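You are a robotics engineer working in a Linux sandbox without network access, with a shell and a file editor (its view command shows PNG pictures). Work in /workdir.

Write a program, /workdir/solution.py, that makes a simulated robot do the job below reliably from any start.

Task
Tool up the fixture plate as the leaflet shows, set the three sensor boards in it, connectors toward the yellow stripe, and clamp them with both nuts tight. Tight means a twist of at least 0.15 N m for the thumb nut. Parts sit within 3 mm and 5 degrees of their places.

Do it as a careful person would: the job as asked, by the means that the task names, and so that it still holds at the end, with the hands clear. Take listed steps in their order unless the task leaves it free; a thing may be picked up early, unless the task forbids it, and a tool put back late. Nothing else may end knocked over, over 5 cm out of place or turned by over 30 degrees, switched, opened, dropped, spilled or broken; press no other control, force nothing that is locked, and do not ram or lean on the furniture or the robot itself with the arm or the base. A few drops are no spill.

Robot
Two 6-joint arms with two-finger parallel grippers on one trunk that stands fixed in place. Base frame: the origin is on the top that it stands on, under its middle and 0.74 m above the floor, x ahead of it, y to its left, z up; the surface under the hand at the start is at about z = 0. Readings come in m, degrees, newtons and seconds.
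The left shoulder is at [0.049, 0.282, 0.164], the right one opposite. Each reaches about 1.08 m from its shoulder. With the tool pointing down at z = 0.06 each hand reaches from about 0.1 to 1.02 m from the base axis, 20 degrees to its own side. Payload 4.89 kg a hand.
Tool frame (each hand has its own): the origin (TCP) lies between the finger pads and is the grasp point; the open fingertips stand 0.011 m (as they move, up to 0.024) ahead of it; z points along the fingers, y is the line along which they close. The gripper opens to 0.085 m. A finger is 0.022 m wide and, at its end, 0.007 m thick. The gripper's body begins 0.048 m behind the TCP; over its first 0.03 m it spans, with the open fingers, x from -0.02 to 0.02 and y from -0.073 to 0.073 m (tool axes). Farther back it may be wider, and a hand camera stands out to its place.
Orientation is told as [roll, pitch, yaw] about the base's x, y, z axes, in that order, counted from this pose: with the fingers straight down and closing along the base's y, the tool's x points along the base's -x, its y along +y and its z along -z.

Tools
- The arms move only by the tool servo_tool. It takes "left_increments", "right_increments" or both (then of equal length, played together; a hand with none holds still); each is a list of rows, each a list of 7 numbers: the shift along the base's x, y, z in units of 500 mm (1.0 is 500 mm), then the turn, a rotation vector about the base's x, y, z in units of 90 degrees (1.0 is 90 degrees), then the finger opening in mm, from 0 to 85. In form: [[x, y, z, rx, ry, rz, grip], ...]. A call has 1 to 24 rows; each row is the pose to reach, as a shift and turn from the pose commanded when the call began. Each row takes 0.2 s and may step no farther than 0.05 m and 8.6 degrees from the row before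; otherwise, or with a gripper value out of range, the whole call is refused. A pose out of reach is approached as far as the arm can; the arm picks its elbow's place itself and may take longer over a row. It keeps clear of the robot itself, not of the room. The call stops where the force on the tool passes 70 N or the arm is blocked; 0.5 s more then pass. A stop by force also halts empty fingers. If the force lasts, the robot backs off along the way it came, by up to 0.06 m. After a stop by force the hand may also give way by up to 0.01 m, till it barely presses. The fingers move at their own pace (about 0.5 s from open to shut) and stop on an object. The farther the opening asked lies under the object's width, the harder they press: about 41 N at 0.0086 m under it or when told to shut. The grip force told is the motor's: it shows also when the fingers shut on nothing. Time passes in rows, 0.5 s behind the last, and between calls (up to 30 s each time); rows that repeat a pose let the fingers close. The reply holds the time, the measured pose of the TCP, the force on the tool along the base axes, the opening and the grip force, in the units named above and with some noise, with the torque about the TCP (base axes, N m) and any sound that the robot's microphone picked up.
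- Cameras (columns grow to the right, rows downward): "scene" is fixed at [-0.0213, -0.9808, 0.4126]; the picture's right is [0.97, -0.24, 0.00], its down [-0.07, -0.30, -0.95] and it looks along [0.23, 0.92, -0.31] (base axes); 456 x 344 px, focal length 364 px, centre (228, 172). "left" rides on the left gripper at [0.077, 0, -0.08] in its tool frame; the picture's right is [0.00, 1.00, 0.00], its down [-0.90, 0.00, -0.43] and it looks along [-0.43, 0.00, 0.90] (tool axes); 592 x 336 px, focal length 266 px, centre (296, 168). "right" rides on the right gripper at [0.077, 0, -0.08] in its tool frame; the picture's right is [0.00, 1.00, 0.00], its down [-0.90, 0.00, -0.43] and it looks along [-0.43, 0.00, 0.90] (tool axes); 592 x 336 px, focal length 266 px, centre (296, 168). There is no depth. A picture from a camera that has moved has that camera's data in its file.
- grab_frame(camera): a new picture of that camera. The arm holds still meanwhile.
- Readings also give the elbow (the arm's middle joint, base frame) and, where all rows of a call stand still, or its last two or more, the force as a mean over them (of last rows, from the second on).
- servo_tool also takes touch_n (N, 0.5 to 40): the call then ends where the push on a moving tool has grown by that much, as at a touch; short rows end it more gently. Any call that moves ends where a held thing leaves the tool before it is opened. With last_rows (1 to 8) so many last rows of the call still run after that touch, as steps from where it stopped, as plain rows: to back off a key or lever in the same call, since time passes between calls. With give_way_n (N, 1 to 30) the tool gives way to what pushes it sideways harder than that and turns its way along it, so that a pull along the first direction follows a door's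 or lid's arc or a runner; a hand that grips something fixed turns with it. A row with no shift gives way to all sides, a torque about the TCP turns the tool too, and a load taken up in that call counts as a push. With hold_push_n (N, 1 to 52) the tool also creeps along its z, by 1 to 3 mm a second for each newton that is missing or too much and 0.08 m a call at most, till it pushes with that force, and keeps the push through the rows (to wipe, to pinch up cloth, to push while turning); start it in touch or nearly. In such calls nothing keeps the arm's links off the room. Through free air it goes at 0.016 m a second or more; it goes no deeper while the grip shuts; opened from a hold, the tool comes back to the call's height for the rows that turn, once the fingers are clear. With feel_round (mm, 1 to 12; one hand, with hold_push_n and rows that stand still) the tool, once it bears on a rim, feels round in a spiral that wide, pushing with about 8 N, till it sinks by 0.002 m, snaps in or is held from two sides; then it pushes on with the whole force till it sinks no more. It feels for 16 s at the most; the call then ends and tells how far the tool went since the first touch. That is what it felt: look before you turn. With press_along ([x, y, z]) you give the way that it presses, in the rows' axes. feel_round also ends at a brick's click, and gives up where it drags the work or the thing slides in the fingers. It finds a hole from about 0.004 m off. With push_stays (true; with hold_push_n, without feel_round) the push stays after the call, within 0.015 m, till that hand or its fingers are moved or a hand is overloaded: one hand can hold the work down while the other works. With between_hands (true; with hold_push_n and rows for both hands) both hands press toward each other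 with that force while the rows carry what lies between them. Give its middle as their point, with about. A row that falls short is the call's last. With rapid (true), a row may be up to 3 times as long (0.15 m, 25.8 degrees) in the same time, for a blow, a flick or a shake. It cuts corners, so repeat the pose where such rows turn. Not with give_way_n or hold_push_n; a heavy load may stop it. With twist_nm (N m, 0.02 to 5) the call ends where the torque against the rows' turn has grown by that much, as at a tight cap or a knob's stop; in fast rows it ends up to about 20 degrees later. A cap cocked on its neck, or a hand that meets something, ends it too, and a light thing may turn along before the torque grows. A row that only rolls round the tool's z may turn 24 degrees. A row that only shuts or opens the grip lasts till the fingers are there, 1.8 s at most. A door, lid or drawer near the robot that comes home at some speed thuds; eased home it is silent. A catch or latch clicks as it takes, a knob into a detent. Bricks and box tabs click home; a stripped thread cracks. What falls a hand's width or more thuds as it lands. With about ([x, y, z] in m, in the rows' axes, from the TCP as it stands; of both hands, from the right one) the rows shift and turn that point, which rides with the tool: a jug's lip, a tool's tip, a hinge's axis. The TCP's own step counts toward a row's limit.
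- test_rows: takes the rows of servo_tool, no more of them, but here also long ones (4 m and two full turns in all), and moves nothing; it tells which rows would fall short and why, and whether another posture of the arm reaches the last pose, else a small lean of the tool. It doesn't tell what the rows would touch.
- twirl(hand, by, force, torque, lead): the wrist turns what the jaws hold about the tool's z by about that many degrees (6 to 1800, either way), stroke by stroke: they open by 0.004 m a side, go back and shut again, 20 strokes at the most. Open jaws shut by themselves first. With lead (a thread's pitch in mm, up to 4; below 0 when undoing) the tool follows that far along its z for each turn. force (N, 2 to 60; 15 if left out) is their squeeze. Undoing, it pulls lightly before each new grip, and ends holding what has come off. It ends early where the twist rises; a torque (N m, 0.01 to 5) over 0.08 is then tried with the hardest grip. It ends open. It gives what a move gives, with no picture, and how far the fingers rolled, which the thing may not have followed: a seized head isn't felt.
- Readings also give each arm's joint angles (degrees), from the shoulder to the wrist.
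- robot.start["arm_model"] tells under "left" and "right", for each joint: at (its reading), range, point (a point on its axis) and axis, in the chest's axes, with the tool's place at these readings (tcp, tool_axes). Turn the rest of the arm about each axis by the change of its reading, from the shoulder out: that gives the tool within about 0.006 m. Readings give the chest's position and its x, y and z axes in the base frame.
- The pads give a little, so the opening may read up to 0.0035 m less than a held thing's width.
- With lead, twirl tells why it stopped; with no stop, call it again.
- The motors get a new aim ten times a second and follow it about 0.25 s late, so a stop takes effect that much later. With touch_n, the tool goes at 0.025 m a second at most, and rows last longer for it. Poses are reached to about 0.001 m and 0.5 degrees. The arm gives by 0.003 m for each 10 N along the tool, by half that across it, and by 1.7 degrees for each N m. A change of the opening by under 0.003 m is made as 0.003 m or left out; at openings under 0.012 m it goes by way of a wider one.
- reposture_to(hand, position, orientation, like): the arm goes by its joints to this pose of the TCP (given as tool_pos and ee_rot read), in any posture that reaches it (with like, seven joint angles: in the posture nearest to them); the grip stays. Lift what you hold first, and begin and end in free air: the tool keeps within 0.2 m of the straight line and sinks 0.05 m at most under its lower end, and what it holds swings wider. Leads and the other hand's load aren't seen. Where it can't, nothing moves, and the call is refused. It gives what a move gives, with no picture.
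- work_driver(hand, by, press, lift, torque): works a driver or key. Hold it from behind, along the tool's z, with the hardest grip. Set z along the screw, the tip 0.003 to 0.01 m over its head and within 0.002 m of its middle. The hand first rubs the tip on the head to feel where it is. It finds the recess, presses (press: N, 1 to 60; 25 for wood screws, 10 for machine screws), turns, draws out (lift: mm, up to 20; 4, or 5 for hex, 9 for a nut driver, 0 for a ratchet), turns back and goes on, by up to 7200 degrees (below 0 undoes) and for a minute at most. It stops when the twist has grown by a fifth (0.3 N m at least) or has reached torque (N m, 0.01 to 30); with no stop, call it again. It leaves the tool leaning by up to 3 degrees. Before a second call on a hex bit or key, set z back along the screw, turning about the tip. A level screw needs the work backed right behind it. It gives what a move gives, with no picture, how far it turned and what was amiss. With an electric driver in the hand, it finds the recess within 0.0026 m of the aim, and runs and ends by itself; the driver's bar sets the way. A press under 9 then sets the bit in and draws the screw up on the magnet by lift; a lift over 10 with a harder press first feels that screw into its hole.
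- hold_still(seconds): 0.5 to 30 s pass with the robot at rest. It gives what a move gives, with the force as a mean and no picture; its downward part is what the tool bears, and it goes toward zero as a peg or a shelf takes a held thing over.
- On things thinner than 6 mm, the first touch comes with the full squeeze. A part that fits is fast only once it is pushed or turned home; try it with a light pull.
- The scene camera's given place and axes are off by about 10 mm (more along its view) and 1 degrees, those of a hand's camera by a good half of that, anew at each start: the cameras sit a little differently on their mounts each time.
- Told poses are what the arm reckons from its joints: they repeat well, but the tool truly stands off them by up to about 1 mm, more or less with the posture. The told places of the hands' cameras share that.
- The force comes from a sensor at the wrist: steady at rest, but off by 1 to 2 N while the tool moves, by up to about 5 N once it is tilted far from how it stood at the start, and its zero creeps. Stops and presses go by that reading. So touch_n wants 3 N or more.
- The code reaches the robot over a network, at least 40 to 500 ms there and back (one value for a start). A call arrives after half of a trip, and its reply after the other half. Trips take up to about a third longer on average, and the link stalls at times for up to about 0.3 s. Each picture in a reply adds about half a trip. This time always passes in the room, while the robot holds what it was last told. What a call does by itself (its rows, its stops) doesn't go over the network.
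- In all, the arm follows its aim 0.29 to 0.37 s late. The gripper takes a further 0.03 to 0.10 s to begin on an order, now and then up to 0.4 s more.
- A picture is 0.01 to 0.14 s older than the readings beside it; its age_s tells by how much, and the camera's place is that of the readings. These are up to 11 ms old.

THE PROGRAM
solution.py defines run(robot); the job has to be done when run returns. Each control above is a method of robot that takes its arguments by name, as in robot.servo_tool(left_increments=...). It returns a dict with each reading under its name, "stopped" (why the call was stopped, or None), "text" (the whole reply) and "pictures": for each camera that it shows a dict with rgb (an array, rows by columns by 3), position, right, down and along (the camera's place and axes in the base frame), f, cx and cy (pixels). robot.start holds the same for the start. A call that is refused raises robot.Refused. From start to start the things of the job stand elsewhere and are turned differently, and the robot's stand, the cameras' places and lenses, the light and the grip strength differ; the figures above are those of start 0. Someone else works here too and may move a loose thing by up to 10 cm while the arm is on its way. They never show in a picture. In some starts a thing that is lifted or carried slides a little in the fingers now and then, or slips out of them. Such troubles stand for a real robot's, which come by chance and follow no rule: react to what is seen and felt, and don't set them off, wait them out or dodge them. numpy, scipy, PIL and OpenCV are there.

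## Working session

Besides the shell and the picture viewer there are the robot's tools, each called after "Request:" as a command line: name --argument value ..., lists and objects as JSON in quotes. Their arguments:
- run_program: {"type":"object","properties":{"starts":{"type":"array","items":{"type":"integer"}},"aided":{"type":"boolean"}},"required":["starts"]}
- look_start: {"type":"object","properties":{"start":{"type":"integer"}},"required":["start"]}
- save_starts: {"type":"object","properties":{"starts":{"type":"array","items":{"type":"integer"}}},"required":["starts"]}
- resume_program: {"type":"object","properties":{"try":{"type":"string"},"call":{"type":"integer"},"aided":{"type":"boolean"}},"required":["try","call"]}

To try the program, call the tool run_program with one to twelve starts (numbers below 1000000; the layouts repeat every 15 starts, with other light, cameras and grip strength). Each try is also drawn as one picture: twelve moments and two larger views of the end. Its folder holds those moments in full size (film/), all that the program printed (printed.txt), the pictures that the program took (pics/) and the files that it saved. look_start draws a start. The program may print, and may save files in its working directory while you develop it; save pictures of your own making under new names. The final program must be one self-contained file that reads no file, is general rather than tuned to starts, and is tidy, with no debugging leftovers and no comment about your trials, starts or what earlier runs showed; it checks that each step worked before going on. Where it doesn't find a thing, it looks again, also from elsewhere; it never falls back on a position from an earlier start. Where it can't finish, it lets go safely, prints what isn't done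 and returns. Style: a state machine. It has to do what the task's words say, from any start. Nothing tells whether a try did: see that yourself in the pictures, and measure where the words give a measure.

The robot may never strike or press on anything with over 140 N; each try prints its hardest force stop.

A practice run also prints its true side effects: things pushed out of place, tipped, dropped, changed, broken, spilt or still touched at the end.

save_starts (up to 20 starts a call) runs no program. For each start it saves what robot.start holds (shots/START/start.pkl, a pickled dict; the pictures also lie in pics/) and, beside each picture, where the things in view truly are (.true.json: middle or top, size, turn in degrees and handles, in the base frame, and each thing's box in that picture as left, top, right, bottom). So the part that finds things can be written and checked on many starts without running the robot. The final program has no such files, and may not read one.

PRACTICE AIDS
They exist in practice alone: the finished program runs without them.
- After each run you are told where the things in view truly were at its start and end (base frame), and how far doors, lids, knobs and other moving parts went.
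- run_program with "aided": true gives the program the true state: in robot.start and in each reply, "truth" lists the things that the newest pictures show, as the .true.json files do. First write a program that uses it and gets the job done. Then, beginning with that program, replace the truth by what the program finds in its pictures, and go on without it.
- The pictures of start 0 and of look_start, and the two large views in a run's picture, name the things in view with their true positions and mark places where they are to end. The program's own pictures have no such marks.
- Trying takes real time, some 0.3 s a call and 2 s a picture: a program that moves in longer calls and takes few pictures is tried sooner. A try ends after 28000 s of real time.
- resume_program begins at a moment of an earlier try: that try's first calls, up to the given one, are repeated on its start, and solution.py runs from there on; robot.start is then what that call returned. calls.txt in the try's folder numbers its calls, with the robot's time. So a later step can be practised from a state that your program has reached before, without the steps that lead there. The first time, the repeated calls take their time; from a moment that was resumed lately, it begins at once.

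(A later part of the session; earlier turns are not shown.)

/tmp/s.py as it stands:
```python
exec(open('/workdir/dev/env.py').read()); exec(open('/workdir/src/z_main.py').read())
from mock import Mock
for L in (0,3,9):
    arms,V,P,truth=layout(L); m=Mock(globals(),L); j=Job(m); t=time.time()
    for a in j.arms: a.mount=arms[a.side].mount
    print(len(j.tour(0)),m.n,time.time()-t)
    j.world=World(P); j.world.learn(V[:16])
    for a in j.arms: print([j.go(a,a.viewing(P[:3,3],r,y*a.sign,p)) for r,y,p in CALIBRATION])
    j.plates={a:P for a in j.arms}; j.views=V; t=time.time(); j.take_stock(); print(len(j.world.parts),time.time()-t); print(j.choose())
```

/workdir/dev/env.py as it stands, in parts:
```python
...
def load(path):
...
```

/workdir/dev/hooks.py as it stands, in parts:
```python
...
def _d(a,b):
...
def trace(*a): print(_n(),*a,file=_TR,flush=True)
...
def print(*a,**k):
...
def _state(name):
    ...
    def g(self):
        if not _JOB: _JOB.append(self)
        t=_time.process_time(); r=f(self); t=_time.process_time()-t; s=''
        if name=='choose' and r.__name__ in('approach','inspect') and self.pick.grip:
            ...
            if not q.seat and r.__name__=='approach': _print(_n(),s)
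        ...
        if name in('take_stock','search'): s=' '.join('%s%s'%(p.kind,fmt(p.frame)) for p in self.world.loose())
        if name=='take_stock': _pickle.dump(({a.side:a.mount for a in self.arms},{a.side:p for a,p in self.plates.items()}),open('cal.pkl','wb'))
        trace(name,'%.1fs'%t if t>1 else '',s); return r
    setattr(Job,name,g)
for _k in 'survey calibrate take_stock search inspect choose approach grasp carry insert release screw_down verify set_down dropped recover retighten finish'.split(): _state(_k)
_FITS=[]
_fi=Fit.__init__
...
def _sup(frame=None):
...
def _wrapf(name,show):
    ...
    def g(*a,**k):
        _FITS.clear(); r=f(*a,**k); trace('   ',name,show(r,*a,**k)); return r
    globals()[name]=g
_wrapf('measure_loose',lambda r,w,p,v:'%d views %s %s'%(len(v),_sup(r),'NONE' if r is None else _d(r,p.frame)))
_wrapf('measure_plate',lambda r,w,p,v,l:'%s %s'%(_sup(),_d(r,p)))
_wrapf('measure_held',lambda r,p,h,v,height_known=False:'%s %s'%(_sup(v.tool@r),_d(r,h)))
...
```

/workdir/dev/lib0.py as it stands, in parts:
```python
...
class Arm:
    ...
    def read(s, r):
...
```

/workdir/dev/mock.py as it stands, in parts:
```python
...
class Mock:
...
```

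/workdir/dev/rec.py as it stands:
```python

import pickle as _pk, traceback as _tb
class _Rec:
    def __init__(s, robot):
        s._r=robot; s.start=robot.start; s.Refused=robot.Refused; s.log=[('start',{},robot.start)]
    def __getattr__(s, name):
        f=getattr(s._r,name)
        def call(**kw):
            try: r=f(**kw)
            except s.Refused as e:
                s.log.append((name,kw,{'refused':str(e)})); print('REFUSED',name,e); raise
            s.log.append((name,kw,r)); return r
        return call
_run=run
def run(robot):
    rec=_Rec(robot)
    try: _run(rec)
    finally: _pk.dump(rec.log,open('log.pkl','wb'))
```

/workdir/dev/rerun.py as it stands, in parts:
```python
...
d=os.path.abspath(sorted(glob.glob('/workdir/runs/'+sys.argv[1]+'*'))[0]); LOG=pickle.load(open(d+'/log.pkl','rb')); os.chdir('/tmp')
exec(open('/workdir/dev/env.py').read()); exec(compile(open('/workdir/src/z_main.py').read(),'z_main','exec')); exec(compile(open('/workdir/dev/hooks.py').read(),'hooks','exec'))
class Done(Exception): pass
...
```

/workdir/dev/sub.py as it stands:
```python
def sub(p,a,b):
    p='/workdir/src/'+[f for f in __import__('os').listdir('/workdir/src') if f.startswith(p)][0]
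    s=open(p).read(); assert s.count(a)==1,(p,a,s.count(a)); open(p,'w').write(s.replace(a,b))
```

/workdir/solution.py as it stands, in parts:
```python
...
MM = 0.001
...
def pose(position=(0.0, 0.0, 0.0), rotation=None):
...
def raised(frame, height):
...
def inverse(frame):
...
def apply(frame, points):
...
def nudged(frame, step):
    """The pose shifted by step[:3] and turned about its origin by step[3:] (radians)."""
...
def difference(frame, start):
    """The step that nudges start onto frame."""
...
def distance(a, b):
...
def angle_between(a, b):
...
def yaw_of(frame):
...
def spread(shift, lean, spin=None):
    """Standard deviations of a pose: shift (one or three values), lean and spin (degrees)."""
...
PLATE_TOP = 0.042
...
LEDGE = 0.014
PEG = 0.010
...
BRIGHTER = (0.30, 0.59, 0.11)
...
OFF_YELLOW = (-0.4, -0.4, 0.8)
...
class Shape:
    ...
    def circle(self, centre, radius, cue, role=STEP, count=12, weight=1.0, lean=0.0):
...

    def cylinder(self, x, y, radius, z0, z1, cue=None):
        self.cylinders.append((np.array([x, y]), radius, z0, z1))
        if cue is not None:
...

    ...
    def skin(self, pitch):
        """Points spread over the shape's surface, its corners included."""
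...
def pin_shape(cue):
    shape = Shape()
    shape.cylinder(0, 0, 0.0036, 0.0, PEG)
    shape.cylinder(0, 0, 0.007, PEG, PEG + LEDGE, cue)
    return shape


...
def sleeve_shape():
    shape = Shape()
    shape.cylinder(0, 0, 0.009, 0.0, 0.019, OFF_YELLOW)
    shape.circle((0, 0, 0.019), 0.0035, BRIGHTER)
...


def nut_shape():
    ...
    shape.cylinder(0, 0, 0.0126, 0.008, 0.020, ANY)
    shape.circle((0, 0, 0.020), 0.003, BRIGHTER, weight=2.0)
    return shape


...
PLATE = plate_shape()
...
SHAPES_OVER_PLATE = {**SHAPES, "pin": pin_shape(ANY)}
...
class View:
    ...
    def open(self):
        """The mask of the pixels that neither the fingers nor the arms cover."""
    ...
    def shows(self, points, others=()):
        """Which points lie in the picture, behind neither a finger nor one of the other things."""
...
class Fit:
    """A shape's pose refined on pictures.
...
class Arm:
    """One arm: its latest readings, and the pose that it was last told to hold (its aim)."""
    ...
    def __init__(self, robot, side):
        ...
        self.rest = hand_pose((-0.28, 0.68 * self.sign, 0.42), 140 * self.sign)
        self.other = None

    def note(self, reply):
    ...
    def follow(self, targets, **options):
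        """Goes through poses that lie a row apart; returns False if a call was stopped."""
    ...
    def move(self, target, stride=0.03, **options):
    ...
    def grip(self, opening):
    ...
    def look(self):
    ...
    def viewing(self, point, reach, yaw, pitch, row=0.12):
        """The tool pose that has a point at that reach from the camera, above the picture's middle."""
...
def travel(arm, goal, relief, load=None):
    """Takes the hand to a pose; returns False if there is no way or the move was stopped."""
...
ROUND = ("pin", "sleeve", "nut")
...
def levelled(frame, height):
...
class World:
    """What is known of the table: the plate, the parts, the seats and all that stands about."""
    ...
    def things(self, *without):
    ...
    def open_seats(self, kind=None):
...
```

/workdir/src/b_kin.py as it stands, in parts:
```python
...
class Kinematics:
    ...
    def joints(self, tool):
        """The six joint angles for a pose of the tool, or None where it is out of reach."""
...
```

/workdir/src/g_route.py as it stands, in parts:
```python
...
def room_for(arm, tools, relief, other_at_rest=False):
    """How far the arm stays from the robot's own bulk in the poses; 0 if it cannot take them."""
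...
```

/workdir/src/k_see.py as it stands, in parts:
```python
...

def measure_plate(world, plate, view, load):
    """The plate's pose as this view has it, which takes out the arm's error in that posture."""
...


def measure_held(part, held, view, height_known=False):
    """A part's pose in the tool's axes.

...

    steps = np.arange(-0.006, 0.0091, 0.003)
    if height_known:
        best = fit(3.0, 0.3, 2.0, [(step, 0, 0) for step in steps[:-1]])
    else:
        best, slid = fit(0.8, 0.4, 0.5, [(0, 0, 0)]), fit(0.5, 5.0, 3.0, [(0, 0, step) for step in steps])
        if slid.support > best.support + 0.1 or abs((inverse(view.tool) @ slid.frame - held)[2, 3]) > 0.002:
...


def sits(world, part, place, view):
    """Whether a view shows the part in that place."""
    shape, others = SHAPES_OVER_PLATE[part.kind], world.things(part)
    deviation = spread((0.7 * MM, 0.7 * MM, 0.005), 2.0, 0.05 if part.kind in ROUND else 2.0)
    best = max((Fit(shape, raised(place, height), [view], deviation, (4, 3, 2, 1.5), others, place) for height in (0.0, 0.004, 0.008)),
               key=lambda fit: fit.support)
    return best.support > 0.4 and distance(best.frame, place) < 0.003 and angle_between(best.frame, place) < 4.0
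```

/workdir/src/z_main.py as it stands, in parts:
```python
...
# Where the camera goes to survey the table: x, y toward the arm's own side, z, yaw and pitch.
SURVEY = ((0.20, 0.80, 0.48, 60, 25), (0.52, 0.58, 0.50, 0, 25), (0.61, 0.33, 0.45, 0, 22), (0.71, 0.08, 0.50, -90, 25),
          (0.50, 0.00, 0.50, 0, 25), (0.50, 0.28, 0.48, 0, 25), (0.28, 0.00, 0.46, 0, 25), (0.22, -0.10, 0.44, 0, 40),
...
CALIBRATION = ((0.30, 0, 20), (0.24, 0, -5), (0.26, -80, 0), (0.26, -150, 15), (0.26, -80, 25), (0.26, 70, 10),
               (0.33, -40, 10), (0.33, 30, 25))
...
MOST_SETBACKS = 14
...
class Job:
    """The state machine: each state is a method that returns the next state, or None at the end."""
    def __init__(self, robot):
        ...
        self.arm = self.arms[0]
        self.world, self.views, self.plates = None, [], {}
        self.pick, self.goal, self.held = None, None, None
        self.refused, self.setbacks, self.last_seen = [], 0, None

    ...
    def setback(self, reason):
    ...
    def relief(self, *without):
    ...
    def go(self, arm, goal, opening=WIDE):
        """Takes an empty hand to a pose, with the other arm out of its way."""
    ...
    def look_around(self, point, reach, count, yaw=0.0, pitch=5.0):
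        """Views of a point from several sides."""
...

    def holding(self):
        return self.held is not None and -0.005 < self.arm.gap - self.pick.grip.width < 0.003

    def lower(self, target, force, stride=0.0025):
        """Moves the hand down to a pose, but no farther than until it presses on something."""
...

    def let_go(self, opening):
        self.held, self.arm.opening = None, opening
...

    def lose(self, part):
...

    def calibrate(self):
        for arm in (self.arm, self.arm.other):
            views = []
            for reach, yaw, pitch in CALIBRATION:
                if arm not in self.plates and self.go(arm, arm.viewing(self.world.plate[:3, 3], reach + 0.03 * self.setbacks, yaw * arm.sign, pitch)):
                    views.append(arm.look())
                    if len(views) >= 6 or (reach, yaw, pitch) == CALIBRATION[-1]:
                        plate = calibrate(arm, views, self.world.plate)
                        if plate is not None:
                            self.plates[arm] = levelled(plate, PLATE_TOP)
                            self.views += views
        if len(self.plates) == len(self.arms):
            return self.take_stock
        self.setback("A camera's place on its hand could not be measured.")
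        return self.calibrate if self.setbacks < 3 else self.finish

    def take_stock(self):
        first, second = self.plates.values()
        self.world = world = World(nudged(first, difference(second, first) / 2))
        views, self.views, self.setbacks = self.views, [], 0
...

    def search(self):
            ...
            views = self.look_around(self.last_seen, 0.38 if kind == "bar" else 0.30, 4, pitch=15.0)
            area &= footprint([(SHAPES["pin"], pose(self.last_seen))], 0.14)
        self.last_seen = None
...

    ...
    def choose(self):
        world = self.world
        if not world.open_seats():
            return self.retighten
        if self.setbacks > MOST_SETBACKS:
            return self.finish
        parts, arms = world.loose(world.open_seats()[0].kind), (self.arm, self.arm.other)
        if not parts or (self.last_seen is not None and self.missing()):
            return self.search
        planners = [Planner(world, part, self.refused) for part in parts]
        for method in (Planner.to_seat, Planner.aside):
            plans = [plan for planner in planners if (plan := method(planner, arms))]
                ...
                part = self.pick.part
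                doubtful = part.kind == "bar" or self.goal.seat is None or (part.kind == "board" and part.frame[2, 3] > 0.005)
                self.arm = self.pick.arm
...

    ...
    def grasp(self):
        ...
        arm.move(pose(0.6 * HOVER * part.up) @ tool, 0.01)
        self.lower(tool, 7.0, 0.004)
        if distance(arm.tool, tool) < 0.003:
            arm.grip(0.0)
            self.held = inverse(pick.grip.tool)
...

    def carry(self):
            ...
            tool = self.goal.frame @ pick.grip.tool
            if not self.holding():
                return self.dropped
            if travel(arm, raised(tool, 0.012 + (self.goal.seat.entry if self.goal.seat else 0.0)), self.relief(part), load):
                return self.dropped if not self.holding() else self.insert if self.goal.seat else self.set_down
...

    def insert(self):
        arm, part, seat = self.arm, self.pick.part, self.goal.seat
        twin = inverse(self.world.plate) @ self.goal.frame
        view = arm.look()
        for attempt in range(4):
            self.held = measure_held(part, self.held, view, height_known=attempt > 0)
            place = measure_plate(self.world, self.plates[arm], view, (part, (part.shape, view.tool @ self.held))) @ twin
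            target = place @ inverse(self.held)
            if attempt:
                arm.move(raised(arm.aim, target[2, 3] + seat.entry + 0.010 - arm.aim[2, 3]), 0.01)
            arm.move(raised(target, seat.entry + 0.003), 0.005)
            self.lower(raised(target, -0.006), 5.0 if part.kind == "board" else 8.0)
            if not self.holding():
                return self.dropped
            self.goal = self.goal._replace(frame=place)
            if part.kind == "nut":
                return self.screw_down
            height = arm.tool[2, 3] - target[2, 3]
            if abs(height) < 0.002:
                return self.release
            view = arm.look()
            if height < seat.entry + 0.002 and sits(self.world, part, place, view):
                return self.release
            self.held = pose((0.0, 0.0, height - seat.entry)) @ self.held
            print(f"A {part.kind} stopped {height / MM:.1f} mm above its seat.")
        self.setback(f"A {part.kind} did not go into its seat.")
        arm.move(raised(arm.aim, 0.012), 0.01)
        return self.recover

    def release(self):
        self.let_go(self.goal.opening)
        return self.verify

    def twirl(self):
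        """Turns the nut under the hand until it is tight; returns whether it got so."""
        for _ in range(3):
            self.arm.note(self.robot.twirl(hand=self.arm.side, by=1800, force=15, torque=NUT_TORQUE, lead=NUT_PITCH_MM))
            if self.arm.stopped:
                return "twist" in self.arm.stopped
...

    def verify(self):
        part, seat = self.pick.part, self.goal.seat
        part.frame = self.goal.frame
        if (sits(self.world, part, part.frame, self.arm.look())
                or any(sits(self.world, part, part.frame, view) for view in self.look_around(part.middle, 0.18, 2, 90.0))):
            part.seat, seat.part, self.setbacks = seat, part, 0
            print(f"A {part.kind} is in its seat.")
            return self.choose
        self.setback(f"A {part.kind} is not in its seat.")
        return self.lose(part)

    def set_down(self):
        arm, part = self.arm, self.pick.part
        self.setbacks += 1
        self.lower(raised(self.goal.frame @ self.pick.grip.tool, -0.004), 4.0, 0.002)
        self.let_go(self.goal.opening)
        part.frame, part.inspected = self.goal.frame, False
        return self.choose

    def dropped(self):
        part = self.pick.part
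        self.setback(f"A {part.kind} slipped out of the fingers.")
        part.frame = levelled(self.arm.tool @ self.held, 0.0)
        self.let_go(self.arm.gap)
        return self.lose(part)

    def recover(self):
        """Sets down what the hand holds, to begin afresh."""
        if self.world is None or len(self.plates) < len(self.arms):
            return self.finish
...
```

```bash
cd /workdir && python3 - <<'E'
exec(open('/workdir/dev/sub.py').read())
sub('c','''    def cylinder(self, x, y, radius, z0, z1, cue=None):
        self.cylinders''','''    def cylinder(self, x, y, radius, z0, z1, cue=None, chamfer=0.0):
        z0, z1 = z0 + chamfer, z1 - chamfer
        self.cylinders''')
sub('c','''    shape.cylinder(0, 0, 0.0036, 0.0, PEG)
    shape.cylinder(0, 0, 0.007, PEG, PEG + LEDGE, cue)''','''    shape.cylinder(0, 0, 0.0036, 0.0, PEG + MM)
    shape.cylinder(0, 0, 0.007, PEG, PEG + LEDGE, cue, 0.8 * MM)''')
sub('c','0.0, 0.019, OFF_YELLOW)','0.0, 0.019, OFF_YELLOW, 0.5 * MM)')
sub('c','shape.circle((0, 0, 0.020), 0.003, BRIGHTER, weight=2.0)','shape.circle((0, 0, 0.020), 0.0033, BRIGHTER, weight=2.0)')
sub('e','''        self.other = None
''','''        self.other, self.plate = None, None
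''')
s=open('/workdir/src/k_see.py').read()
a=s.index('def measure_plate'); b=s.index('def measure_held'); c=s.index('def sits')
s=s[:a]+'''def plate_offset(world, view, others):
    """How far the plate shows from its known pose in a view: the arm's error in that posture."""
    deviation = spread((0.7 * MM, 0.7 * MM, 0.15 * MM), 0.04, 0.15)
    fit = Fit(PLATE, view.arm.plate, [view], deviation, (4, 3, 2), others[1:])
    return levelled(fit.frame, PLATE_TOP) @ inverse(world.plate)


'''+s[b:c]+'''def sits(world, part, place, view):
    """Whether a view shows the part in that place on the plate."""
    shape, others = SHAPES_OVER_PLATE[part.kind], world.things(part)
    place = plate_offset(world, view, others + [(shape, place)]) @ place
    deviation = spread((0.7 * MM, 0.7 * MM, 0.005), 0.5 if part.kind in ROUND else 2.0, 0.05 if part.kind in ROUND else 2.0)
    best = max((Fit(shape, raised(place, height), [view], deviation, (4, 3, 2, 1.5), others, place) for height in (0.0, 0.004, 0.008)),
               key=lambda fit: fit.support)
    off = difference(best.frame, place)
    return best.support > 0.4 and np.hypot(*off[:2]) < 0.0025 and -0.005 < off[2] < 0.0028 and angle_between(best.frame, place) < 3.5
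'''
s=s.replace("fit(3.0, 0.3, 2.0, [","fit(3.0, 0.3, pitch, [").replace("fit(0.5, 5.0, 3.0, [","fit(0.5, 5.0, pitch, [")
s=s.replace("    steps = np.arange(-0.006, 0.0091, 0.003)\n","    steps, pitch = np.arange(-0.006, 0.0091, 0.003), 0.7 if part.kind in ROUND else 3.0\n")
open('/workdir/src/k_see.py','w').write(s)
sub('z','self.world, self.views, self.plates = None, [], {}','self.world, self.views = None, []')
sub('z','self.refused, self.setbacks, self.last_seen = [], 0, None','self.refused, self.setbacks, self.last_seen, self.audited = [], 0, None, True')
s=open('/workdir/src/z_main.py').read()
def rep(start,end,new):
    global s
    a=s.index(start); b=s.index(end,a); s=s[:a]+new+s[b:]
rep('    def lower(self','    def let_go','''    def lower(self, target, force, stride=0.0025, beyond=0.0):
        """Moves the hand down to a pose, or that far beyond it, but no farther than until it presses on something.

        Returns how far above the pose it ends. An early stop is tried again, as it may be a false one.
        """
        for _ in range(2):
            self.arm.move(raised(target, -beyond), stride, touch_n=force)
            if self.arm.tool[2, 3] - target[2, 3] < 0.002:
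                break
        return self.arm.tool[2, 3] - target[2, 3]

''')
rep('    def calibrate(self','    def take_stock','''    def calibrate(self):
        for arm in (self.arm, self.arm.other):
            if arm.plate is None:
                goals = [arm.viewing(self.world.plate[:3, 3], reach + 0.03 * self.setbacks, yaw * arm.sign, pitch)
                         for reach, yaw, pitch in CALIBRATION]
                views = list(itertools.islice((arm.look() for goal in goals if self.go(arm, goal)), 6))
                arm.plate = calibrate(arm, views, self.world.plate)
                self.views += views
        if all(arm.plate is not None for arm in self.arms):
            return self.take_stock
        self.setback("A camera's place on its hand could not be measured.")
        return self.calibrate if self.setbacks < 3 else self.finish

''')
s=s.replace('first, second = self.plates.values()','first, second = (arm.plate for arm in self.arms)')
s=s.replace('World(nudged(first, difference(second, first) / 2))','World(levelled(nudged(first, difference(second, first) / 2), PLATE_TOP))')
s=s.replace('len(self.plates) < len(self.arms)','any(arm.plate is None for arm in self.arms)')
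s=s.replace('pose(self.last_seen))], 0.14)','pose(self.last_seen))], 0.24)')
s=s.replace('''        if not world.open_seats():
            return self.retighten
        if self.setbacks > MOST_SETBACKS:
            return self.finish
''','''        if self.setbacks > MOST_SETBACKS:
            return self.finish
        if not self.audited:
            return self.audit
        if not world.open_seats():
            return self.retighten
''')
s=s.replace('''doubtful = part.kind == "bar" or self.goal.seat is None or (''','''doubtful = part.kind == "bar" or (''')
s=s.replace('''        self.lower(tool, 7.0, 0.004)
        if distance(arm.tool, tool) < 0.003:
''','''        if self.lower(tool, 7.0, 0.004) < 0.003:
''')
s=s.replace('''                    self.lower(tool, 7.0, 0.004)
                    seat.tight = distance(arm.tool, tool) < 0.003 and self.twirl()''','''                    seat.tight = self.lower(tool, 7.0, 0.004) < 0.003 and self.twirl()''')
s=s.replace('self.lower(raised(self.goal.frame @ self.pick.grip.tool, -0.004), 4.0, 0.002)','self.lower(self.goal.frame @ self.pick.grip.tool, 4.0, 0.002, 0.004)')
rep('            if not self.holding():\n                return self.dropped\n            if travel','    def insert','''            hover = raised(tool, 0.012 + (self.goal.seat.entry if self.goal.seat else 0.0))
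            if self.holding() and travel(arm, hover, self.relief(part), load) and self.holding():
                return self.insert if self.goal.seat else self.set_down
            if not self.holding():
                return self.dropped
            self.refused.append((arm, tool))
        self.setback(f"No way was found to carry a {part.kind}.")
        return self.recover

''')
rep('    def insert(self','    def release','''    def insert(self):
        """Aims by sight and lowers the part; where it stands up on a rim, feels round for the way in."""
        arm, part, seat, place = self.arm, self.pick.part, self.goal.seat, self.goal.frame
        rests_at = 0.0065 if part.kind == "nut" else 0.0

        def is_in():
            height = arm.tool[2, 3] - target[2, 3] - rests_at
            if part.kind == "nut":
                return height < 0.001
            return abs(height) < 0.002 or (height < seat.entry and sits(self.world, part, place, arm.look()))

        for attempt in range(3):
            view = arm.look()
            self.held = measure_held(part, self.held, view, height_known=attempt > 0)
            others = self.world.things(part) + [(part.shape, view.tool @ self.held)]
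            target = plate_offset(self.world, view, others) @ place @ inverse(self.held)
            if attempt:
                arm.move(raised(arm.aim, 0.010), 0.01)
            arm.move(raised(target, seat.entry + 0.004), 0.005)
            self.lower(raised(target, rests_at), 5.0 if part.kind == "board" else 8.0, beyond=0.007)
            done = self.holding() and is_in()
            if self.holding() and not done:
                arm.follow([arm.aim] * 2, hold_push_n=9.0, feel_round=4.0)
                done = self.holding() and (is_in() or part.kind == "nut")
            if not self.holding():
                return self.dropped
            if done:
                return self.screw_down if part.kind == "nut" else self.release
            height = arm.tool[2, 3] - target[2, 3]
            print(f"A {part.kind} stopped {height / MM:.1f} mm above its seat.")
            if height < seat.entry - 0.004:
                break
            self.held = pose((0.0, 0.0, height - seat.entry)) @ self.held
        self.setback(f"A {part.kind} did not go into its seat.")
        arm.move(raised(arm.aim, target[2, 3] + seat.entry + 0.012 - arm.aim[2, 3]), 0.005)
        return self.recover

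''')
rep('    def verify(self','    def set_down','''    def verify(self):
        part, seat = self.pick.part, self.goal.seat
        part.frame = self.goal.frame
        if not self.confirmed(part, self.arm.look()):
            self.setback(f"A {part.kind} is not in its seat.")
            return self.lose(part)
        part.seat, seat.part, self.setbacks = seat, part, 0
        self.audited = bool(self.world.open_seats(part.kind))
        print(f"A {part.kind} is in its seat.")
        return self.choose

    def audit(self):
        """Checks that every seated part that can be seen is still in its seat."""
        world, self.audited = self.world, True
        for view in self.look_around(world.plate[:3, 3], 0.23, 1, yaw_of(world.plate), 20.0):
            for seat in reversed(world.seats):
                part = seat.part
                if (part is not None and view.shows(apply(part.frame, part.shape.skin(0.005)), world.things(part)[1:]).mean() > 0.45
                        and not self.confirmed(part, view)):
                    self.setback(f"A {part.kind} has left its seat.")
                    seat.part, seat.tight = None, False
                    self.lose(part)
        return self.choose

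''')
s=s.replace('''    def holding(self):''','''    def confirmed(self, part, view):
        """Whether that view, or else a closer one from another side, shows the part in its seat."""
        return (sits(self.world, part, part.frame, view)
                or any(sits(self.world, part, part.frame, closer) for closer in self.look_around(part.middle, 0.17, 2, 90.0)))

    def holding(self):''')
s=s.replace('''        self.let_go(self.arm.gap)
''','''        self.let_go(self.pick.opening)
        self.audited = not any(seat.part for seat in self.world.seats)
''')
open('/workdir/src/z_main.py','w').write(s)
h=open('/workdir/dev/hooks.py').read()
h=h.replace("_wrapf('measure_plate',lambda r,w,p,v,l:'%s %s'%(_sup(),_d(r,p)))","_wrapf('plate_offset',lambda r,w,v,l:'%s %s'%(_sup(),_d(r@w.plate,w.plate)))")
h=h.replace("{a.side:p for a,p in self.plates.items()}","{a.side:a.plate for a in self.arms}").replace('retighten finish','retighten audit finish')
h=h.replace("""        _FITS.clear(); r=f(*a,**k); trace('   ',name,show(r,*a,**k)); return r""","""        _FITS.clear(); _DEPTH.append(1); r=f(*a,**k); _DEPTH.pop()
        if not _DEPTH: trace('   ',name,show(r,*a,**k))
        _FITS.clear(); return r""").replace('_FITS=[]','_FITS=[]; _DEPTH=[]')
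h+='''
_follow=Arm.follow
def _fol(self,targets,**o):
    a=self.tool; r=_follow(self,targets,**o)
    if 'feel_round' in o: trace('    feel',_d(self.tool,a),self.force,{k:v for k,v in self.robot.log[-1][2].items() if not k.startswith(('left','right','chest')) and k not in('text','truth','pictures')})
    return r
Arm.follow=_fol
import os as _os
if _os.path.exists('/workdir/dev/inject.py'): pass
'''
h=h.replace("import os as _os\nif _os.path.exists('/workdir/dev/inject.py'): pass\n","")
open('/workdir/dev/hooks.py','w').write(h)
E
cat > dev/inj_aim.py <<'E'

_rng=np.random.default_rng(1); _po=plate_offset; _ins=Job.insert; _INJ=[None]
def plate_offset(world,view,others):
    r=_po(world,view,others)
    if _INJ[0] is not None: r=pose(_INJ[0])@r; trace('    INJECT',_INJ[0]*1000); _INJ[0]=None
    return r
@functools.wraps(_ins)
def _insert(self):
    if int(self.robot.start['left_tool_pos'][0]*1e4)%3==0:
        a=_rng.uniform(0,6.28); _INJ[0]=np.array([np.cos(a),np.sin(a),0])*(0.0035 if self.pick.part.kind=='board' else 0.0025)
    return _ins(self)
Job.insert=_insert
E
cat > dev/build.sh <<'E'
#!/bin/bash
# build.sh [extra dev files...] | build.sh final
cd /workdir
if [ "$1" = final ]; then cat src/[a-z]_*.py > solution.py
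else cat src/[a-z]_*.py dev/hooks.py "$@" dev/rec.py > solution.py; fi
python3 -m py_compile solution.py && wc -l solution.py; python3 -m pyflakes solution.py 2>/dev/null | head
E
dev/build.sh dev/inj_aim.py; sed -i 's/j.plates={a:P for a in j.arms};/[setattr(a,"plate",P) for a in j.arms];/; s/for L in (0,3,9)/for L in (0,)/; s/print(len(j.tour(0)),m.n,time.time()-t)/print([[j.go(a,a.viewing((x,y*a.sign,z),0,w*a.sign,p)) for x,y,z,w,p in SURVEY] for a in j.arms])/' /tmp/s.py; python3 /tmp/s.py; python3 -c "
import pickle
print([(L,int(pickle.load(open(f'/workdir/shots/{L}/start.pkl','rb'))['left_tool_pos'][0]*1e4)%3) for L in range(15)])"
```

```text
2065 solution.py
[[True, True, True, False, True, True, True, True, True, True], [True, True, True, False, True, True, True, True, True, True]]
[True, True, True, True, True, True, True, True]
[True, True, True, True, True, True, True, True]
17 10.192586898803711
<bound method Job.approach of <__main__.Job object at 0x7f03861e5e80>>
[(0, 1), (1, 2), (2, 0), (3, 1), (4, 0), (5, 1), (6, 0), (7, 1), (8, 0), (9, 1), (10, 0), (11, 1), (12, 1), (13, 0), (14, 2)]
```

```bash
cd /workdir && python3 - <<'E'
exec(open('/workdir/dev/env.py').read()); exec(open('/workdir/src/z_main.py').read())
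from mock import Mock
m=Mock(globals(),0); j=Job(m); a=j.arms[0]
for st in ((0.71,0.08,0.5,-90,25),(0.71,0.08,0.5,90,25),(0.71,0.08,0.5,-90,5),(0.71,0.08,0.5,-130,10),(0.71,0.08,0.5,130,10),(0.70,0.08,0.5,0,25),(0.70,0.08,0.5,0,35)):
    g=a.viewing(st[:3],0,*st[3:]); print(st,a.kinematics.joints(g),room_for(a,[g],j.relief(),True),g[:3,3],j.go(a,g))
E
```

```text
(0.71, 0.08, 0.5, -90, 25) None 0.0 [0.7095 0.0438 0.3943] False
(0.71, 0.08, 0.5, 90, 25) [ 5.8702 25.1386 56.0494 83.9185 65.14   96.4722] 0.23314344568482007 [0.7105 0.1162 0.3943] True
(0.71, 0.08, 0.5, -90, 5) None 0.0 [0.7095 0.0098 0.4131] False
(0.71, 0.08, 0.5, -130, 10) [  25.0186   33.2262   38.7199   74.5559   99.6568 -105.2019] 0.12198961514220495 [0.6695 0.0325 0.4073] True
(0.71, 0.08, 0.5, 130, 10) [ 11.8957  19.0892  61.1931  88.1816  83.8485 142.3209] 0.22019988363911738 [0.6703 0.1281 0.4073] True
(0.7, 0.08, 0.5, 0, 25) None 0.0 [0.7362 0.0795 0.3943] False
(0.7, 0.08, 0.5, 0, 35) None 0.0 [0.7173 0.0795 0.3896] False
```

```bash
cd /workdir && sed -i 's/(0.71, 0.08, 0.50, -90, 25)/(0.71, 0.08, 0.50, 130, 10)/' src/z_main.py && dev/build.sh dev/inj_aim.py && python3 dev/rerun.py 022 10 | tail -3
```

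```text
2065 solution.py
end
```

Request:
run_program --starts '[1,2,3,4,5,6,7,8,9,10,11,12]' --aided true

```text
start 1: the simulator could not run this start; take another

start 2: the program ran to its end; ended at 1956 s after 801 calls; force stops 0; side effects: none; picture: runs/023_start2/film.png
truly, at the start (base frame, m): stop block middle [0.302, 0.049, 0.011], turned -19.0 degrees; stop block middle [0.416, 0.04, 0.011], turned -72.0 degrees; support pin middle [0.363, -0.325, 0.012], turned -6.0 degrees; stop block middle [0.271, 0.151, 0.011], turned 147.0 degrees; stop block middle [0.399, 0.225, 0.011], turned 168.0 degrees; sensor board middle [0.105, 0.278, 0.006], turned -41.0 degrees; support pin middle [0.22, -0.33, 0.012], turned 83.0 degrees; stop block middle [0.457, 0.349, 0.011], turned 99.0 degrees; stop block middle [0.484, 0.255, 0.011], turned 172.0 degrees; sensor board middle [0.453, 0.112, 0.006], turned -93.0 degrees; hold-down bar middle [0.455, -0.162, 0.008], turned -79.0 degrees; spacer sleeve middle [0.153, -0.376, 0.01], turned 24.0 degrees; thumb nut middle [0.332, -0.538, 0.01], turned 162.0 degrees; thumb nut middle [0.319, -0.413, 0.01], turned -82.0 degrees; leaflet middle [0.631, -0.134, 0.133], turned -92.0 degrees; black antistatic tote middle [0.61, 0.29, 0.028], turned -90.0 degrees
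truly, at the end (base frame, m): stop block middle [0.258, -0.058, 0.053], turned -91.0 degrees; stop block middle [0.258, -0.222, 0.053], turned -90.0 degrees; sensor board middle [0.306, -0.222, 0.062], turned -90.0 degrees; stop block middle [0.352, -0.222, 0.053], turned 90.0 degrees; sensor board middle [0.305, -0.141, 0.062], turned -90.0 degrees; stop block middle [0.258, -0.14, 0.053], turned -90.0 degrees; stop block middle [0.352, -0.058, 0.053], turned 90.0 degrees; sensor board middle [0.305, -0.058, 0.062], turned -91.0 degrees; hold-down bar middle [0.305, -0.14, 0.066], turned -90.0 degrees; spacer sleeve middle [0.305, -0.277, 0.052], turned -57.0 degrees; thumb nut middle [0.332, -0.538, 0.01], turned 162.0 degrees; thumb nut middle [0.274, -0.404, 0.01], turned 8.0 degrees
290 board (104.5 278.3 0.0|y48.1 t1.2) right w11 o20 lean16 c35+4 -> ASIDE (290.0 180.0 0.0|y30.0 t0.0)
343 sleeve (153.4 -377.0 0.0|y0.0 t0.0) left w18 o27 lean30 c65+8 -> ASIDE (150.0 -100.0 -0.5|y-90.0 t0.0)
351 The left hand did not get to a sleeve.
351 sleeve (153.4 -377.0 0.0|y0.0 t0.0) left w18 o27 lean45 c68+7 -> ASIDE (150.0 -100.0 -0.5|y-105.0 t0.0)
359 The left hand did not get to a sleeve.
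359 sleeve (153.4 -377.0 0.0|y0.0 t0.0) left w18 o27 lean45 c68+7 -> ASIDE (150.0 -100.0 -0.5|y-105.0 t0.0)
401 A bar does not show under the hand.
411 A bar is not where it was.
437 A bar does not show under the hand.
493 A nut is not in its seat.
515 A nut was not gripped.
535 A nut was not gripped.
556 A nut was not gripped.
576 A nut was not gripped.
594 A nut does not show under the hand.
613 A nut was not gripped.
634 A nut was not gripped.
655 A nut was not gripped.
676 A nut was not gripped.
697 A nut was not gripped.
717 A nut was not gripped.
738 A nut was not gripped.
759 A nut was not gripped.
780 A nut was not gripped.
802 Not done: 2 x nut not set

start 3: the simulator could not run this start; take another

start 4: the simulator could not run this start; take another

start 5: the simulator could not run this start; take another

start 6: the program ran to its end; ended at 2184 s after 785 calls; force stops 0; side effects: none; picture: runs/023_start6/film.png
truly, at the start (base frame, m): stop block middle [0.394, 0.206, 0.011], turned 149.0 degrees; stop block middle [0.324, 0.145, 0.011], turned 14.0 degrees; sensor board middle [0.451, 0.33, 0.006], turned -3.0 degrees; stop block middle [0.316, 0.231, 0.011], turned -102.0 degrees; stop block middle [0.467, 0.126, 0.011], turned -44.0 degrees; sensor board middle [0.224, 0.238, 0.024], turned -25.0 degrees; stop block middle [0.369, 0.365, 0.011], turned -119.0 degrees; stop block middle [0.484, 0.0, 0.011], turned -140.0 degrees; sensor board middle [0.433, -0.112, 0.006], turned 143.0 degrees; hold-down bar middle [0.052, -0.208, 0.008], turned 80.0 degrees; thumb nut middle [0.344, -0.43, 0.01], turned 74.0 degrees; leaflet middle [0.637, -0.123, 0.133], turned -91.0 degrees; black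 antistatic tote middle [0.61, 0.34, 0.028], turned -90.0 degrees; price list book middle [0.61, -0.51, 0.008], turned -84.0 degrees
truly, at the end (base frame, m): stop block middle [0.352, -0.172, 0.053], turned 90.0 degrees; stop block middle [0.258, -0.09, 0.053], turned -90.0 degrees; sensor board middle [0.305, -0.008, 0.062], turned -90.0 degrees; stop block middle [0.258, -0.008, 0.053], turned -90.0 degrees; stop block middle [0.258, -0.172, 0.053], turned -90.0 degrees; sensor board middle [0.305, -0.09, 0.062], turned -89.0 degrees; stop block middle [0.352, -0.09, 0.053], turned 90.0 degrees; sensor board middle [0.305, -0.171, 0.062], turned -90.0 degrees; hold-down bar middle [0.305, -0.09, 0.066], turned 90.0 degrees; thumb nut middle [0.179, -0.657, 0.013], turned -94.0 degrees; thumb nut middle [0.305, -0.227, 0.083], turned 45.0 degrees
237 A block does not show under the hand.
245 A block is not where it was.
334 board (433.4 -112.1 -0.2|y-127.3 t1.0) right w11 o20 lean15 c34+4 -> ASIDE (460.0 120.0 0.0|y-105.0 t0.0)
381 sleeve (164.5 -459.1 0.0|y0.0 t0.0) right w18 o27 lean45 c75+7 -> ASIDE (160.0 -100.0 -0.5|y90.0 t0.0)
389 The right hand did not get to a sleeve.
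389 sleeve (164.5 -459.1 0.0|y0.0 t0.0) right w18 o27 lean45 c80+7 -> ASIDE (160.0 -100.0 -0.5|y90.0 t0.0)
447 A bar stopped 7.6 mm above its seat.
447 A bar did not go into its seat.
475 A bar stopped 17.9 mm above its seat.
475 A bar did not go into its seat.
528 A nut is not in its seat.
566 Looking all over the table for a nut.
616 nut (180.2 -664.3 0.0|y0.0 t0.0) right w25 o35 lean45 c44+10 -> ASIDE (430.0 -290.0 0.0|y-120.0 t0.0)
620 A nut does not show under the hand.
630 A nut is not where it was.
647 A nut does not show under the hand.
657 A nut is not where it was.
673 A nut does not show under the hand.
682 A nut is not where it was.
698 A nut does not show under the hand.
707 A nut is not where it was.
723 A nut does not show under the hand.
732 A nut is not where it was.
748 A nut does not show under the hand.
758 A nut is not where it was.
774 A nut does not show under the hand.
784 A nut is not where it was.
786 Not done: 1 x nut not set

start 7: the program ran to its end; ended at 1488 s after 421 calls; force stops 0; side effects: none; picture: runs/023_start7/film.png
truly, at the start (base frame, m): stop block middle [0.45, 0.063, 0.011], turned 124.0 degrees; stop block middle [0.138, 0.201, 0.011], turned 78.0 degrees; sensor board middle [0.239, 0.261, 0.023], turned 33.0 degrees; support pin middle [0.11, -0.209, 0.012], turned -151.0 degrees; stop block middle [0.35, 0.159, 0.011], turned -131.0 degrees; stop block middle [0.435, 0.274, 0.011], turned -2.0 degrees; sensor board middle [0.356, 0.339, 0.006], turned 91.0 degrees; stop block middle [0.416, 0.404, 0.011], turned -45.0 degrees; stop block middle [0.458, 0.202, 0.011], turned 117.0 degrees; sensor board middle [0.166, 0.041, 0.006], turned 29.0 degrees; hold-down bar middle [0.404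, -0.265, 0.008], turned 2.0 degrees; spacer sleeve middle [0.324, -0.325, 0.01], turned -9.0 degrees; thumb nut middle [0.398, -0.394, 0.01], turned 90.0 degrees; thumb nut middle [0.493, -0.34, 0.01], turned 115.0 degrees; leaflet middle [0.625, 0.011, 0.133], turned -93.0 degrees; black antistatic tote middle [0.61, 0.39, 0.028], turned -90.0 degrees
truly, at the end (base frame, m): stop block middle [0.352, -0.122, 0.053], turned 90.0 degrees; stop block middle [0.352, 0.042, 0.053], turned 90.0 degrees; sensor board middle [0.305, -0.04, 0.062], turned -90.0 degrees; stop block middle [0.258, -0.122, 0.053], turned -90.0 degrees; sensor board middle [0.305, 0.042, 0.062], turned -90.0 degrees; stop block middle [0.352, -0.04, 0.053], turned 90.0 degrees; sensor board middle [0.304, -0.122, 0.062], turned -90.0 degrees; hold-down bar middle [0.305, -0.04, 0.066], turned 90.0 degrees; spacer sleeve middle [0.305, 0.097, 0.052], turned -174.0 degrees; spacer sleeve middle [0.305, -0.177, 0.052], turned -9.0 degrees; thumb nut middle [0.305, 0.097, 0.083], turned 138.0 degrees
116 pin (241.1 -499.3 -0.0|y-0.0 t0.0) left w14 o24 lean30 c27+9 -> ASIDE (160.0 -100.0 0.0|y90.0 t0.0)
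422 The job is done.

start 8: the program ran to its end; ended at 2315 s after 798 calls; force stops 0; side effects: none; picture: runs/023_start8/film.png
truly, at the start (base frame, m): support pin middle [0.246, -0.596, 0.012], turned -25.0 degrees; stop block middle [0.374, 0.16, 0.011], turned -147.0 degrees; stop block middle [0.499, -0.059, 0.011], turned -84.0 degrees; sensor board middle [0.369, 0.371, 0.006], turned -130.0 degrees; support pin middle [0.413, -0.145, 0.012], turned -33.0 degrees; stop block middle [0.403, 0.275, 0.011], turned -97.0 degrees; support pin middle [0.285, -0.389, 0.012], turned 168.0 degrees; stop block middle [0.351, 0.244, 0.011], turned 105.0 degrees; stop block middle [0.438, -0.037, 0.011], turned -72.0 degrees; sensor board middle [0.498, 0.069, 0.006], turned 180.0 degrees; hold-down bar middle [0.467, -0.263, 0.008], turned 83.0 degrees; spacer sleeve middle [0.403, -0.502, 0.01], turned -97.0 degrees; thumb nut middle [0.402, -0.354, 0.01], turned 153.0 degrees; thumb nut middle [0.338, -0.396, 0.01], turned -40.0 degrees; black antistatic tote middle [0.61, 0.29, 0.028], turned -90.0 degrees; leaflet middle [0.634, -0.14, 0.133], turned -90.0 degrees
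truly, at the end (base frame, m): stop block middle [0.352, -0.14, 0.053], turned 90.0 degrees; sensor board middle [0.306, -0.222, 0.062], turned -90.0 degrees; stop block middle [0.352, -0.058, 0.053], turned 90.0 degrees; stop block middle [0.352, -0.222, 0.053], turned 90.0 degrees; sensor board middle [0.304, -0.141, 0.062], turned -90.0 degrees; hold-down bar middle [0.305, -0.14, 0.066], turned 90.0 degrees; spacer sleeve middle [0.305, -0.277, 0.052], turned 119.0 degrees; thumb nut middle [0.352, -0.441, 0.013], turned 37.0 degrees; thumb nut middle [0.305, -0.277, 0.083], turned -72.0 degrees
116 pin (245.5 -596.7 0.1|y-0.0 t0.0) right w14 o24 lean15 c30+10 -> ASIDE (160.0 -100.0 0.0|y-105.0 t0.0)
282 board (497.1 69.3 0.3|y-90.1 t1.6) left w11 o20 lean1 c15+1 -> ASIDE (450.0 90.0 0.0|y-90.0 t0.0)
309 board (174.5 15.3 -1.1|y-101.6 t1.0) left w11 o20 lean1 c15+1 -> ASIDE (150.0 80.0 0.0|y-105.0 t0.0)
337 A board stopped -3.2 mm above its seat.
337 A board did not go into its seat.
365 A sleeve was not gripped.
379 A sleeve is not where it was.
483 A nut is not in its seat.
526 A nut does not show under the hand.
538 A nut is not where it was.
563 A nut does not show under the hand.
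580 A nut is not where it was.
598 A nut does not show under the hand.
611 A nut is not where it was.
636 A nut does not show under the hand.
653 A nut is not where it was.
676 A nut does not show under the hand.
693 A nut is not where it was.
716 A nut does not show under the hand.
733 A nut is not where it was.
751 A nut does not show under the hand.
764 A nut is not where it was.
784 A nut does not show under the hand.
796 A nut is not where it was.
799 Not done: 1 x nut not set

start 9: the simulator could not run this start; take another

start 10: the program did not end by itself; ended at 213 s after 86 calls; force stops 0; side effects: none; picture: runs/023_start10/film.png
truly, at the start (base frame, m): support pin middle [0.46, -0.335, 0.012], turned 97.0 degrees; stop block middle [0.388, 0.302, 0.011], turned -99.0 degrees; stop block middle [0.174, 0.207, 0.011], turned -146.0 degrees; sensor board middle [0.285, 0.419, 0.026], turned 125.0 degrees; support pin middle [0.351, -0.155, 0.012], turned 104.0 degrees; stop block middle [0.398, 0.602, 0.011], turned 50.0 degrees; stop block middle [0.469, 0.172, 0.011], turned -87.0 degrees; sensor board middle [0.454, 0.469, 0.006], turned 176.0 degrees; support pin middle [0.357, -0.206, 0.012], turned -104.0 degrees; stop block middle [0.384, 0.437, 0.011], turned -129.0 degrees; stop block middle [0.566, 0.272, 0.011], turned -41.0 degrees; sensor board middle [0.19, 0.375, 0.006], turned 172.0 degrees; hold-down bar middle [0.435, -0.042, 0.008], turned 73.0 degrees; spacer sleeve middle [0.36, -0.386, 0.01], turned 14.0 degrees; spacer sleeve middle [0.332, -0.248, 0.01], turned 60.0 degrees; thumb nut middle [0.26, -0.133, 0.01], turned 170.0 degrees
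truly, at the end (base frame, m): support pin middle [0.46, -0.335, 0.012], turned 97.0 degrees; stop block middle [0.388, 0.302, 0.011], turned -99.0 degrees; stop block middle [0.174, 0.207, 0.011], turned -146.0 degrees; sensor board middle [0.285, 0.419, 0.026], turned 125.0 degrees; stop block middle [0.469, 0.172, 0.011], turned -87.0 degrees; stop block middle [0.566, 0.272, 0.011], turned -41.0 degrees; sensor board middle [0.19, 0.375, 0.006], turned 172.0 degrees; hold-down bar middle [0.435, -0.042, 0.008], turned 73.0 degrees; spacer sleeve middle [0.36, -0.386, 0.01], turned 14.0 degrees; spacer sleeve middle [0.332, -0.248, 0.01], turned 60.0 degrees; leaflet middle [0.63, -0.019, 0.133], turned -92.0 degrees; board rest middle [0.257, 0.398, 0.009], turned -93.0 degrees

start 11: the program ran to its end; ended at 1154 s after 367 calls; force stops 0; side effects: none; picture: runs/023_start11/film.png
truly, at the start (base frame, m): support pin middle [0.471, -0.417, 0.012], turned 2.0 degrees; stop block middle [0.491, -0.041, 0.011], turned 98.0 degrees; stop block middle [0.1, 0.183, 0.011], turned 67.0 degrees; sensor board middle [0.428, 0.007, 0.009], turned -134.0 degrees; support pin middle [0.375, -0.517, 0.012], turned 117.0 degrees; stop block middle [0.485, 0.164, 0.011], turned -47.0 degrees; stop block middle [0.402, 0.2, 0.011], turned -179.0 degrees; sensor board middle [0.456, 0.345, 0.006], turned -139.0 degrees; stop block middle [0.2, 0.363, 0.011], turned 164.0 degrees; sensor board middle [0.388, 0.134, 0.006], turned -66.0 degrees; hold-down bar middle [0.298, -0.365, 0.008], turned -3.0 degrees; spacer sleeve middle [0.429, -0.292, 0.01], turned -176.0 degrees; spacer sleeve middle [0.499, -0.528, 0.01], turned -98.0 degrees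; thumb nut middle [0.534, -0.415, 0.01], turned 117.0 degrees; thumb nut middle [0.141, -0.585, 0.01], turned -131.0 degrees; price list book middle [0.61, -0.56, 0.008], turned -84.0 degrees
truly, at the end (base frame, m): support pin middle [0.305, -0.14, 0.044], turned 47.0 degrees; stop block middle [0.123, 0.162, 0.013], turned 22.0 degrees; sensor board middle [0.428, 0.007, 0.009], turned -134.0 degrees; stop block middle [0.402, 0.2, 0.011], turned -179.0 degrees; sensor board middle [0.456, 0.345, 0.006], turned -139.0 degrees; support pin middle [0.305, -0.222, 0.044], turned 5.0 degrees; stop block middle [0.2, 0.363, 0.011], turned 164.0 degrees; sensor board middle [0.388, 0.134, 0.006], turned -66.0 degrees; hold-down bar middle [0.298, -0.365, 0.008], turned -3.0 degrees; spacer sleeve middle [0.429, -0.292, 0.01], turned -176.0 degrees; spacer sleeve middle [0.499, -0.528, 0.01], turned -98.0 degrees; thumb nut middle [0.534, -0.415, 0.01], turned 117.0 degrees; thumb nut middle [0.141, -0.585, 0.01], turned -131.0 degrees
145 A block slipped out of the fingers.
171 A block does not show under the hand.
184 A block is not where it was.
201 A block does not show under the hand.
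214 A block is not where it was.
231 A block does not show under the hand.
244 A block is not where it was.
261 A block does not show under the hand.
274 A block is not where it was.
291 A block does not show under the hand.
304 A block is not where it was.
321 A block does not show under the hand.
334 A block is not where it was.
351 A block does not show under the hand.
364 A block is not where it was.
368 Not done: 6 x block not set, 3 x board not set, 2 x sleeve not set, 1 x bar not set, 2 x nut not set

start 12: the simulator could not run this start; take another
```

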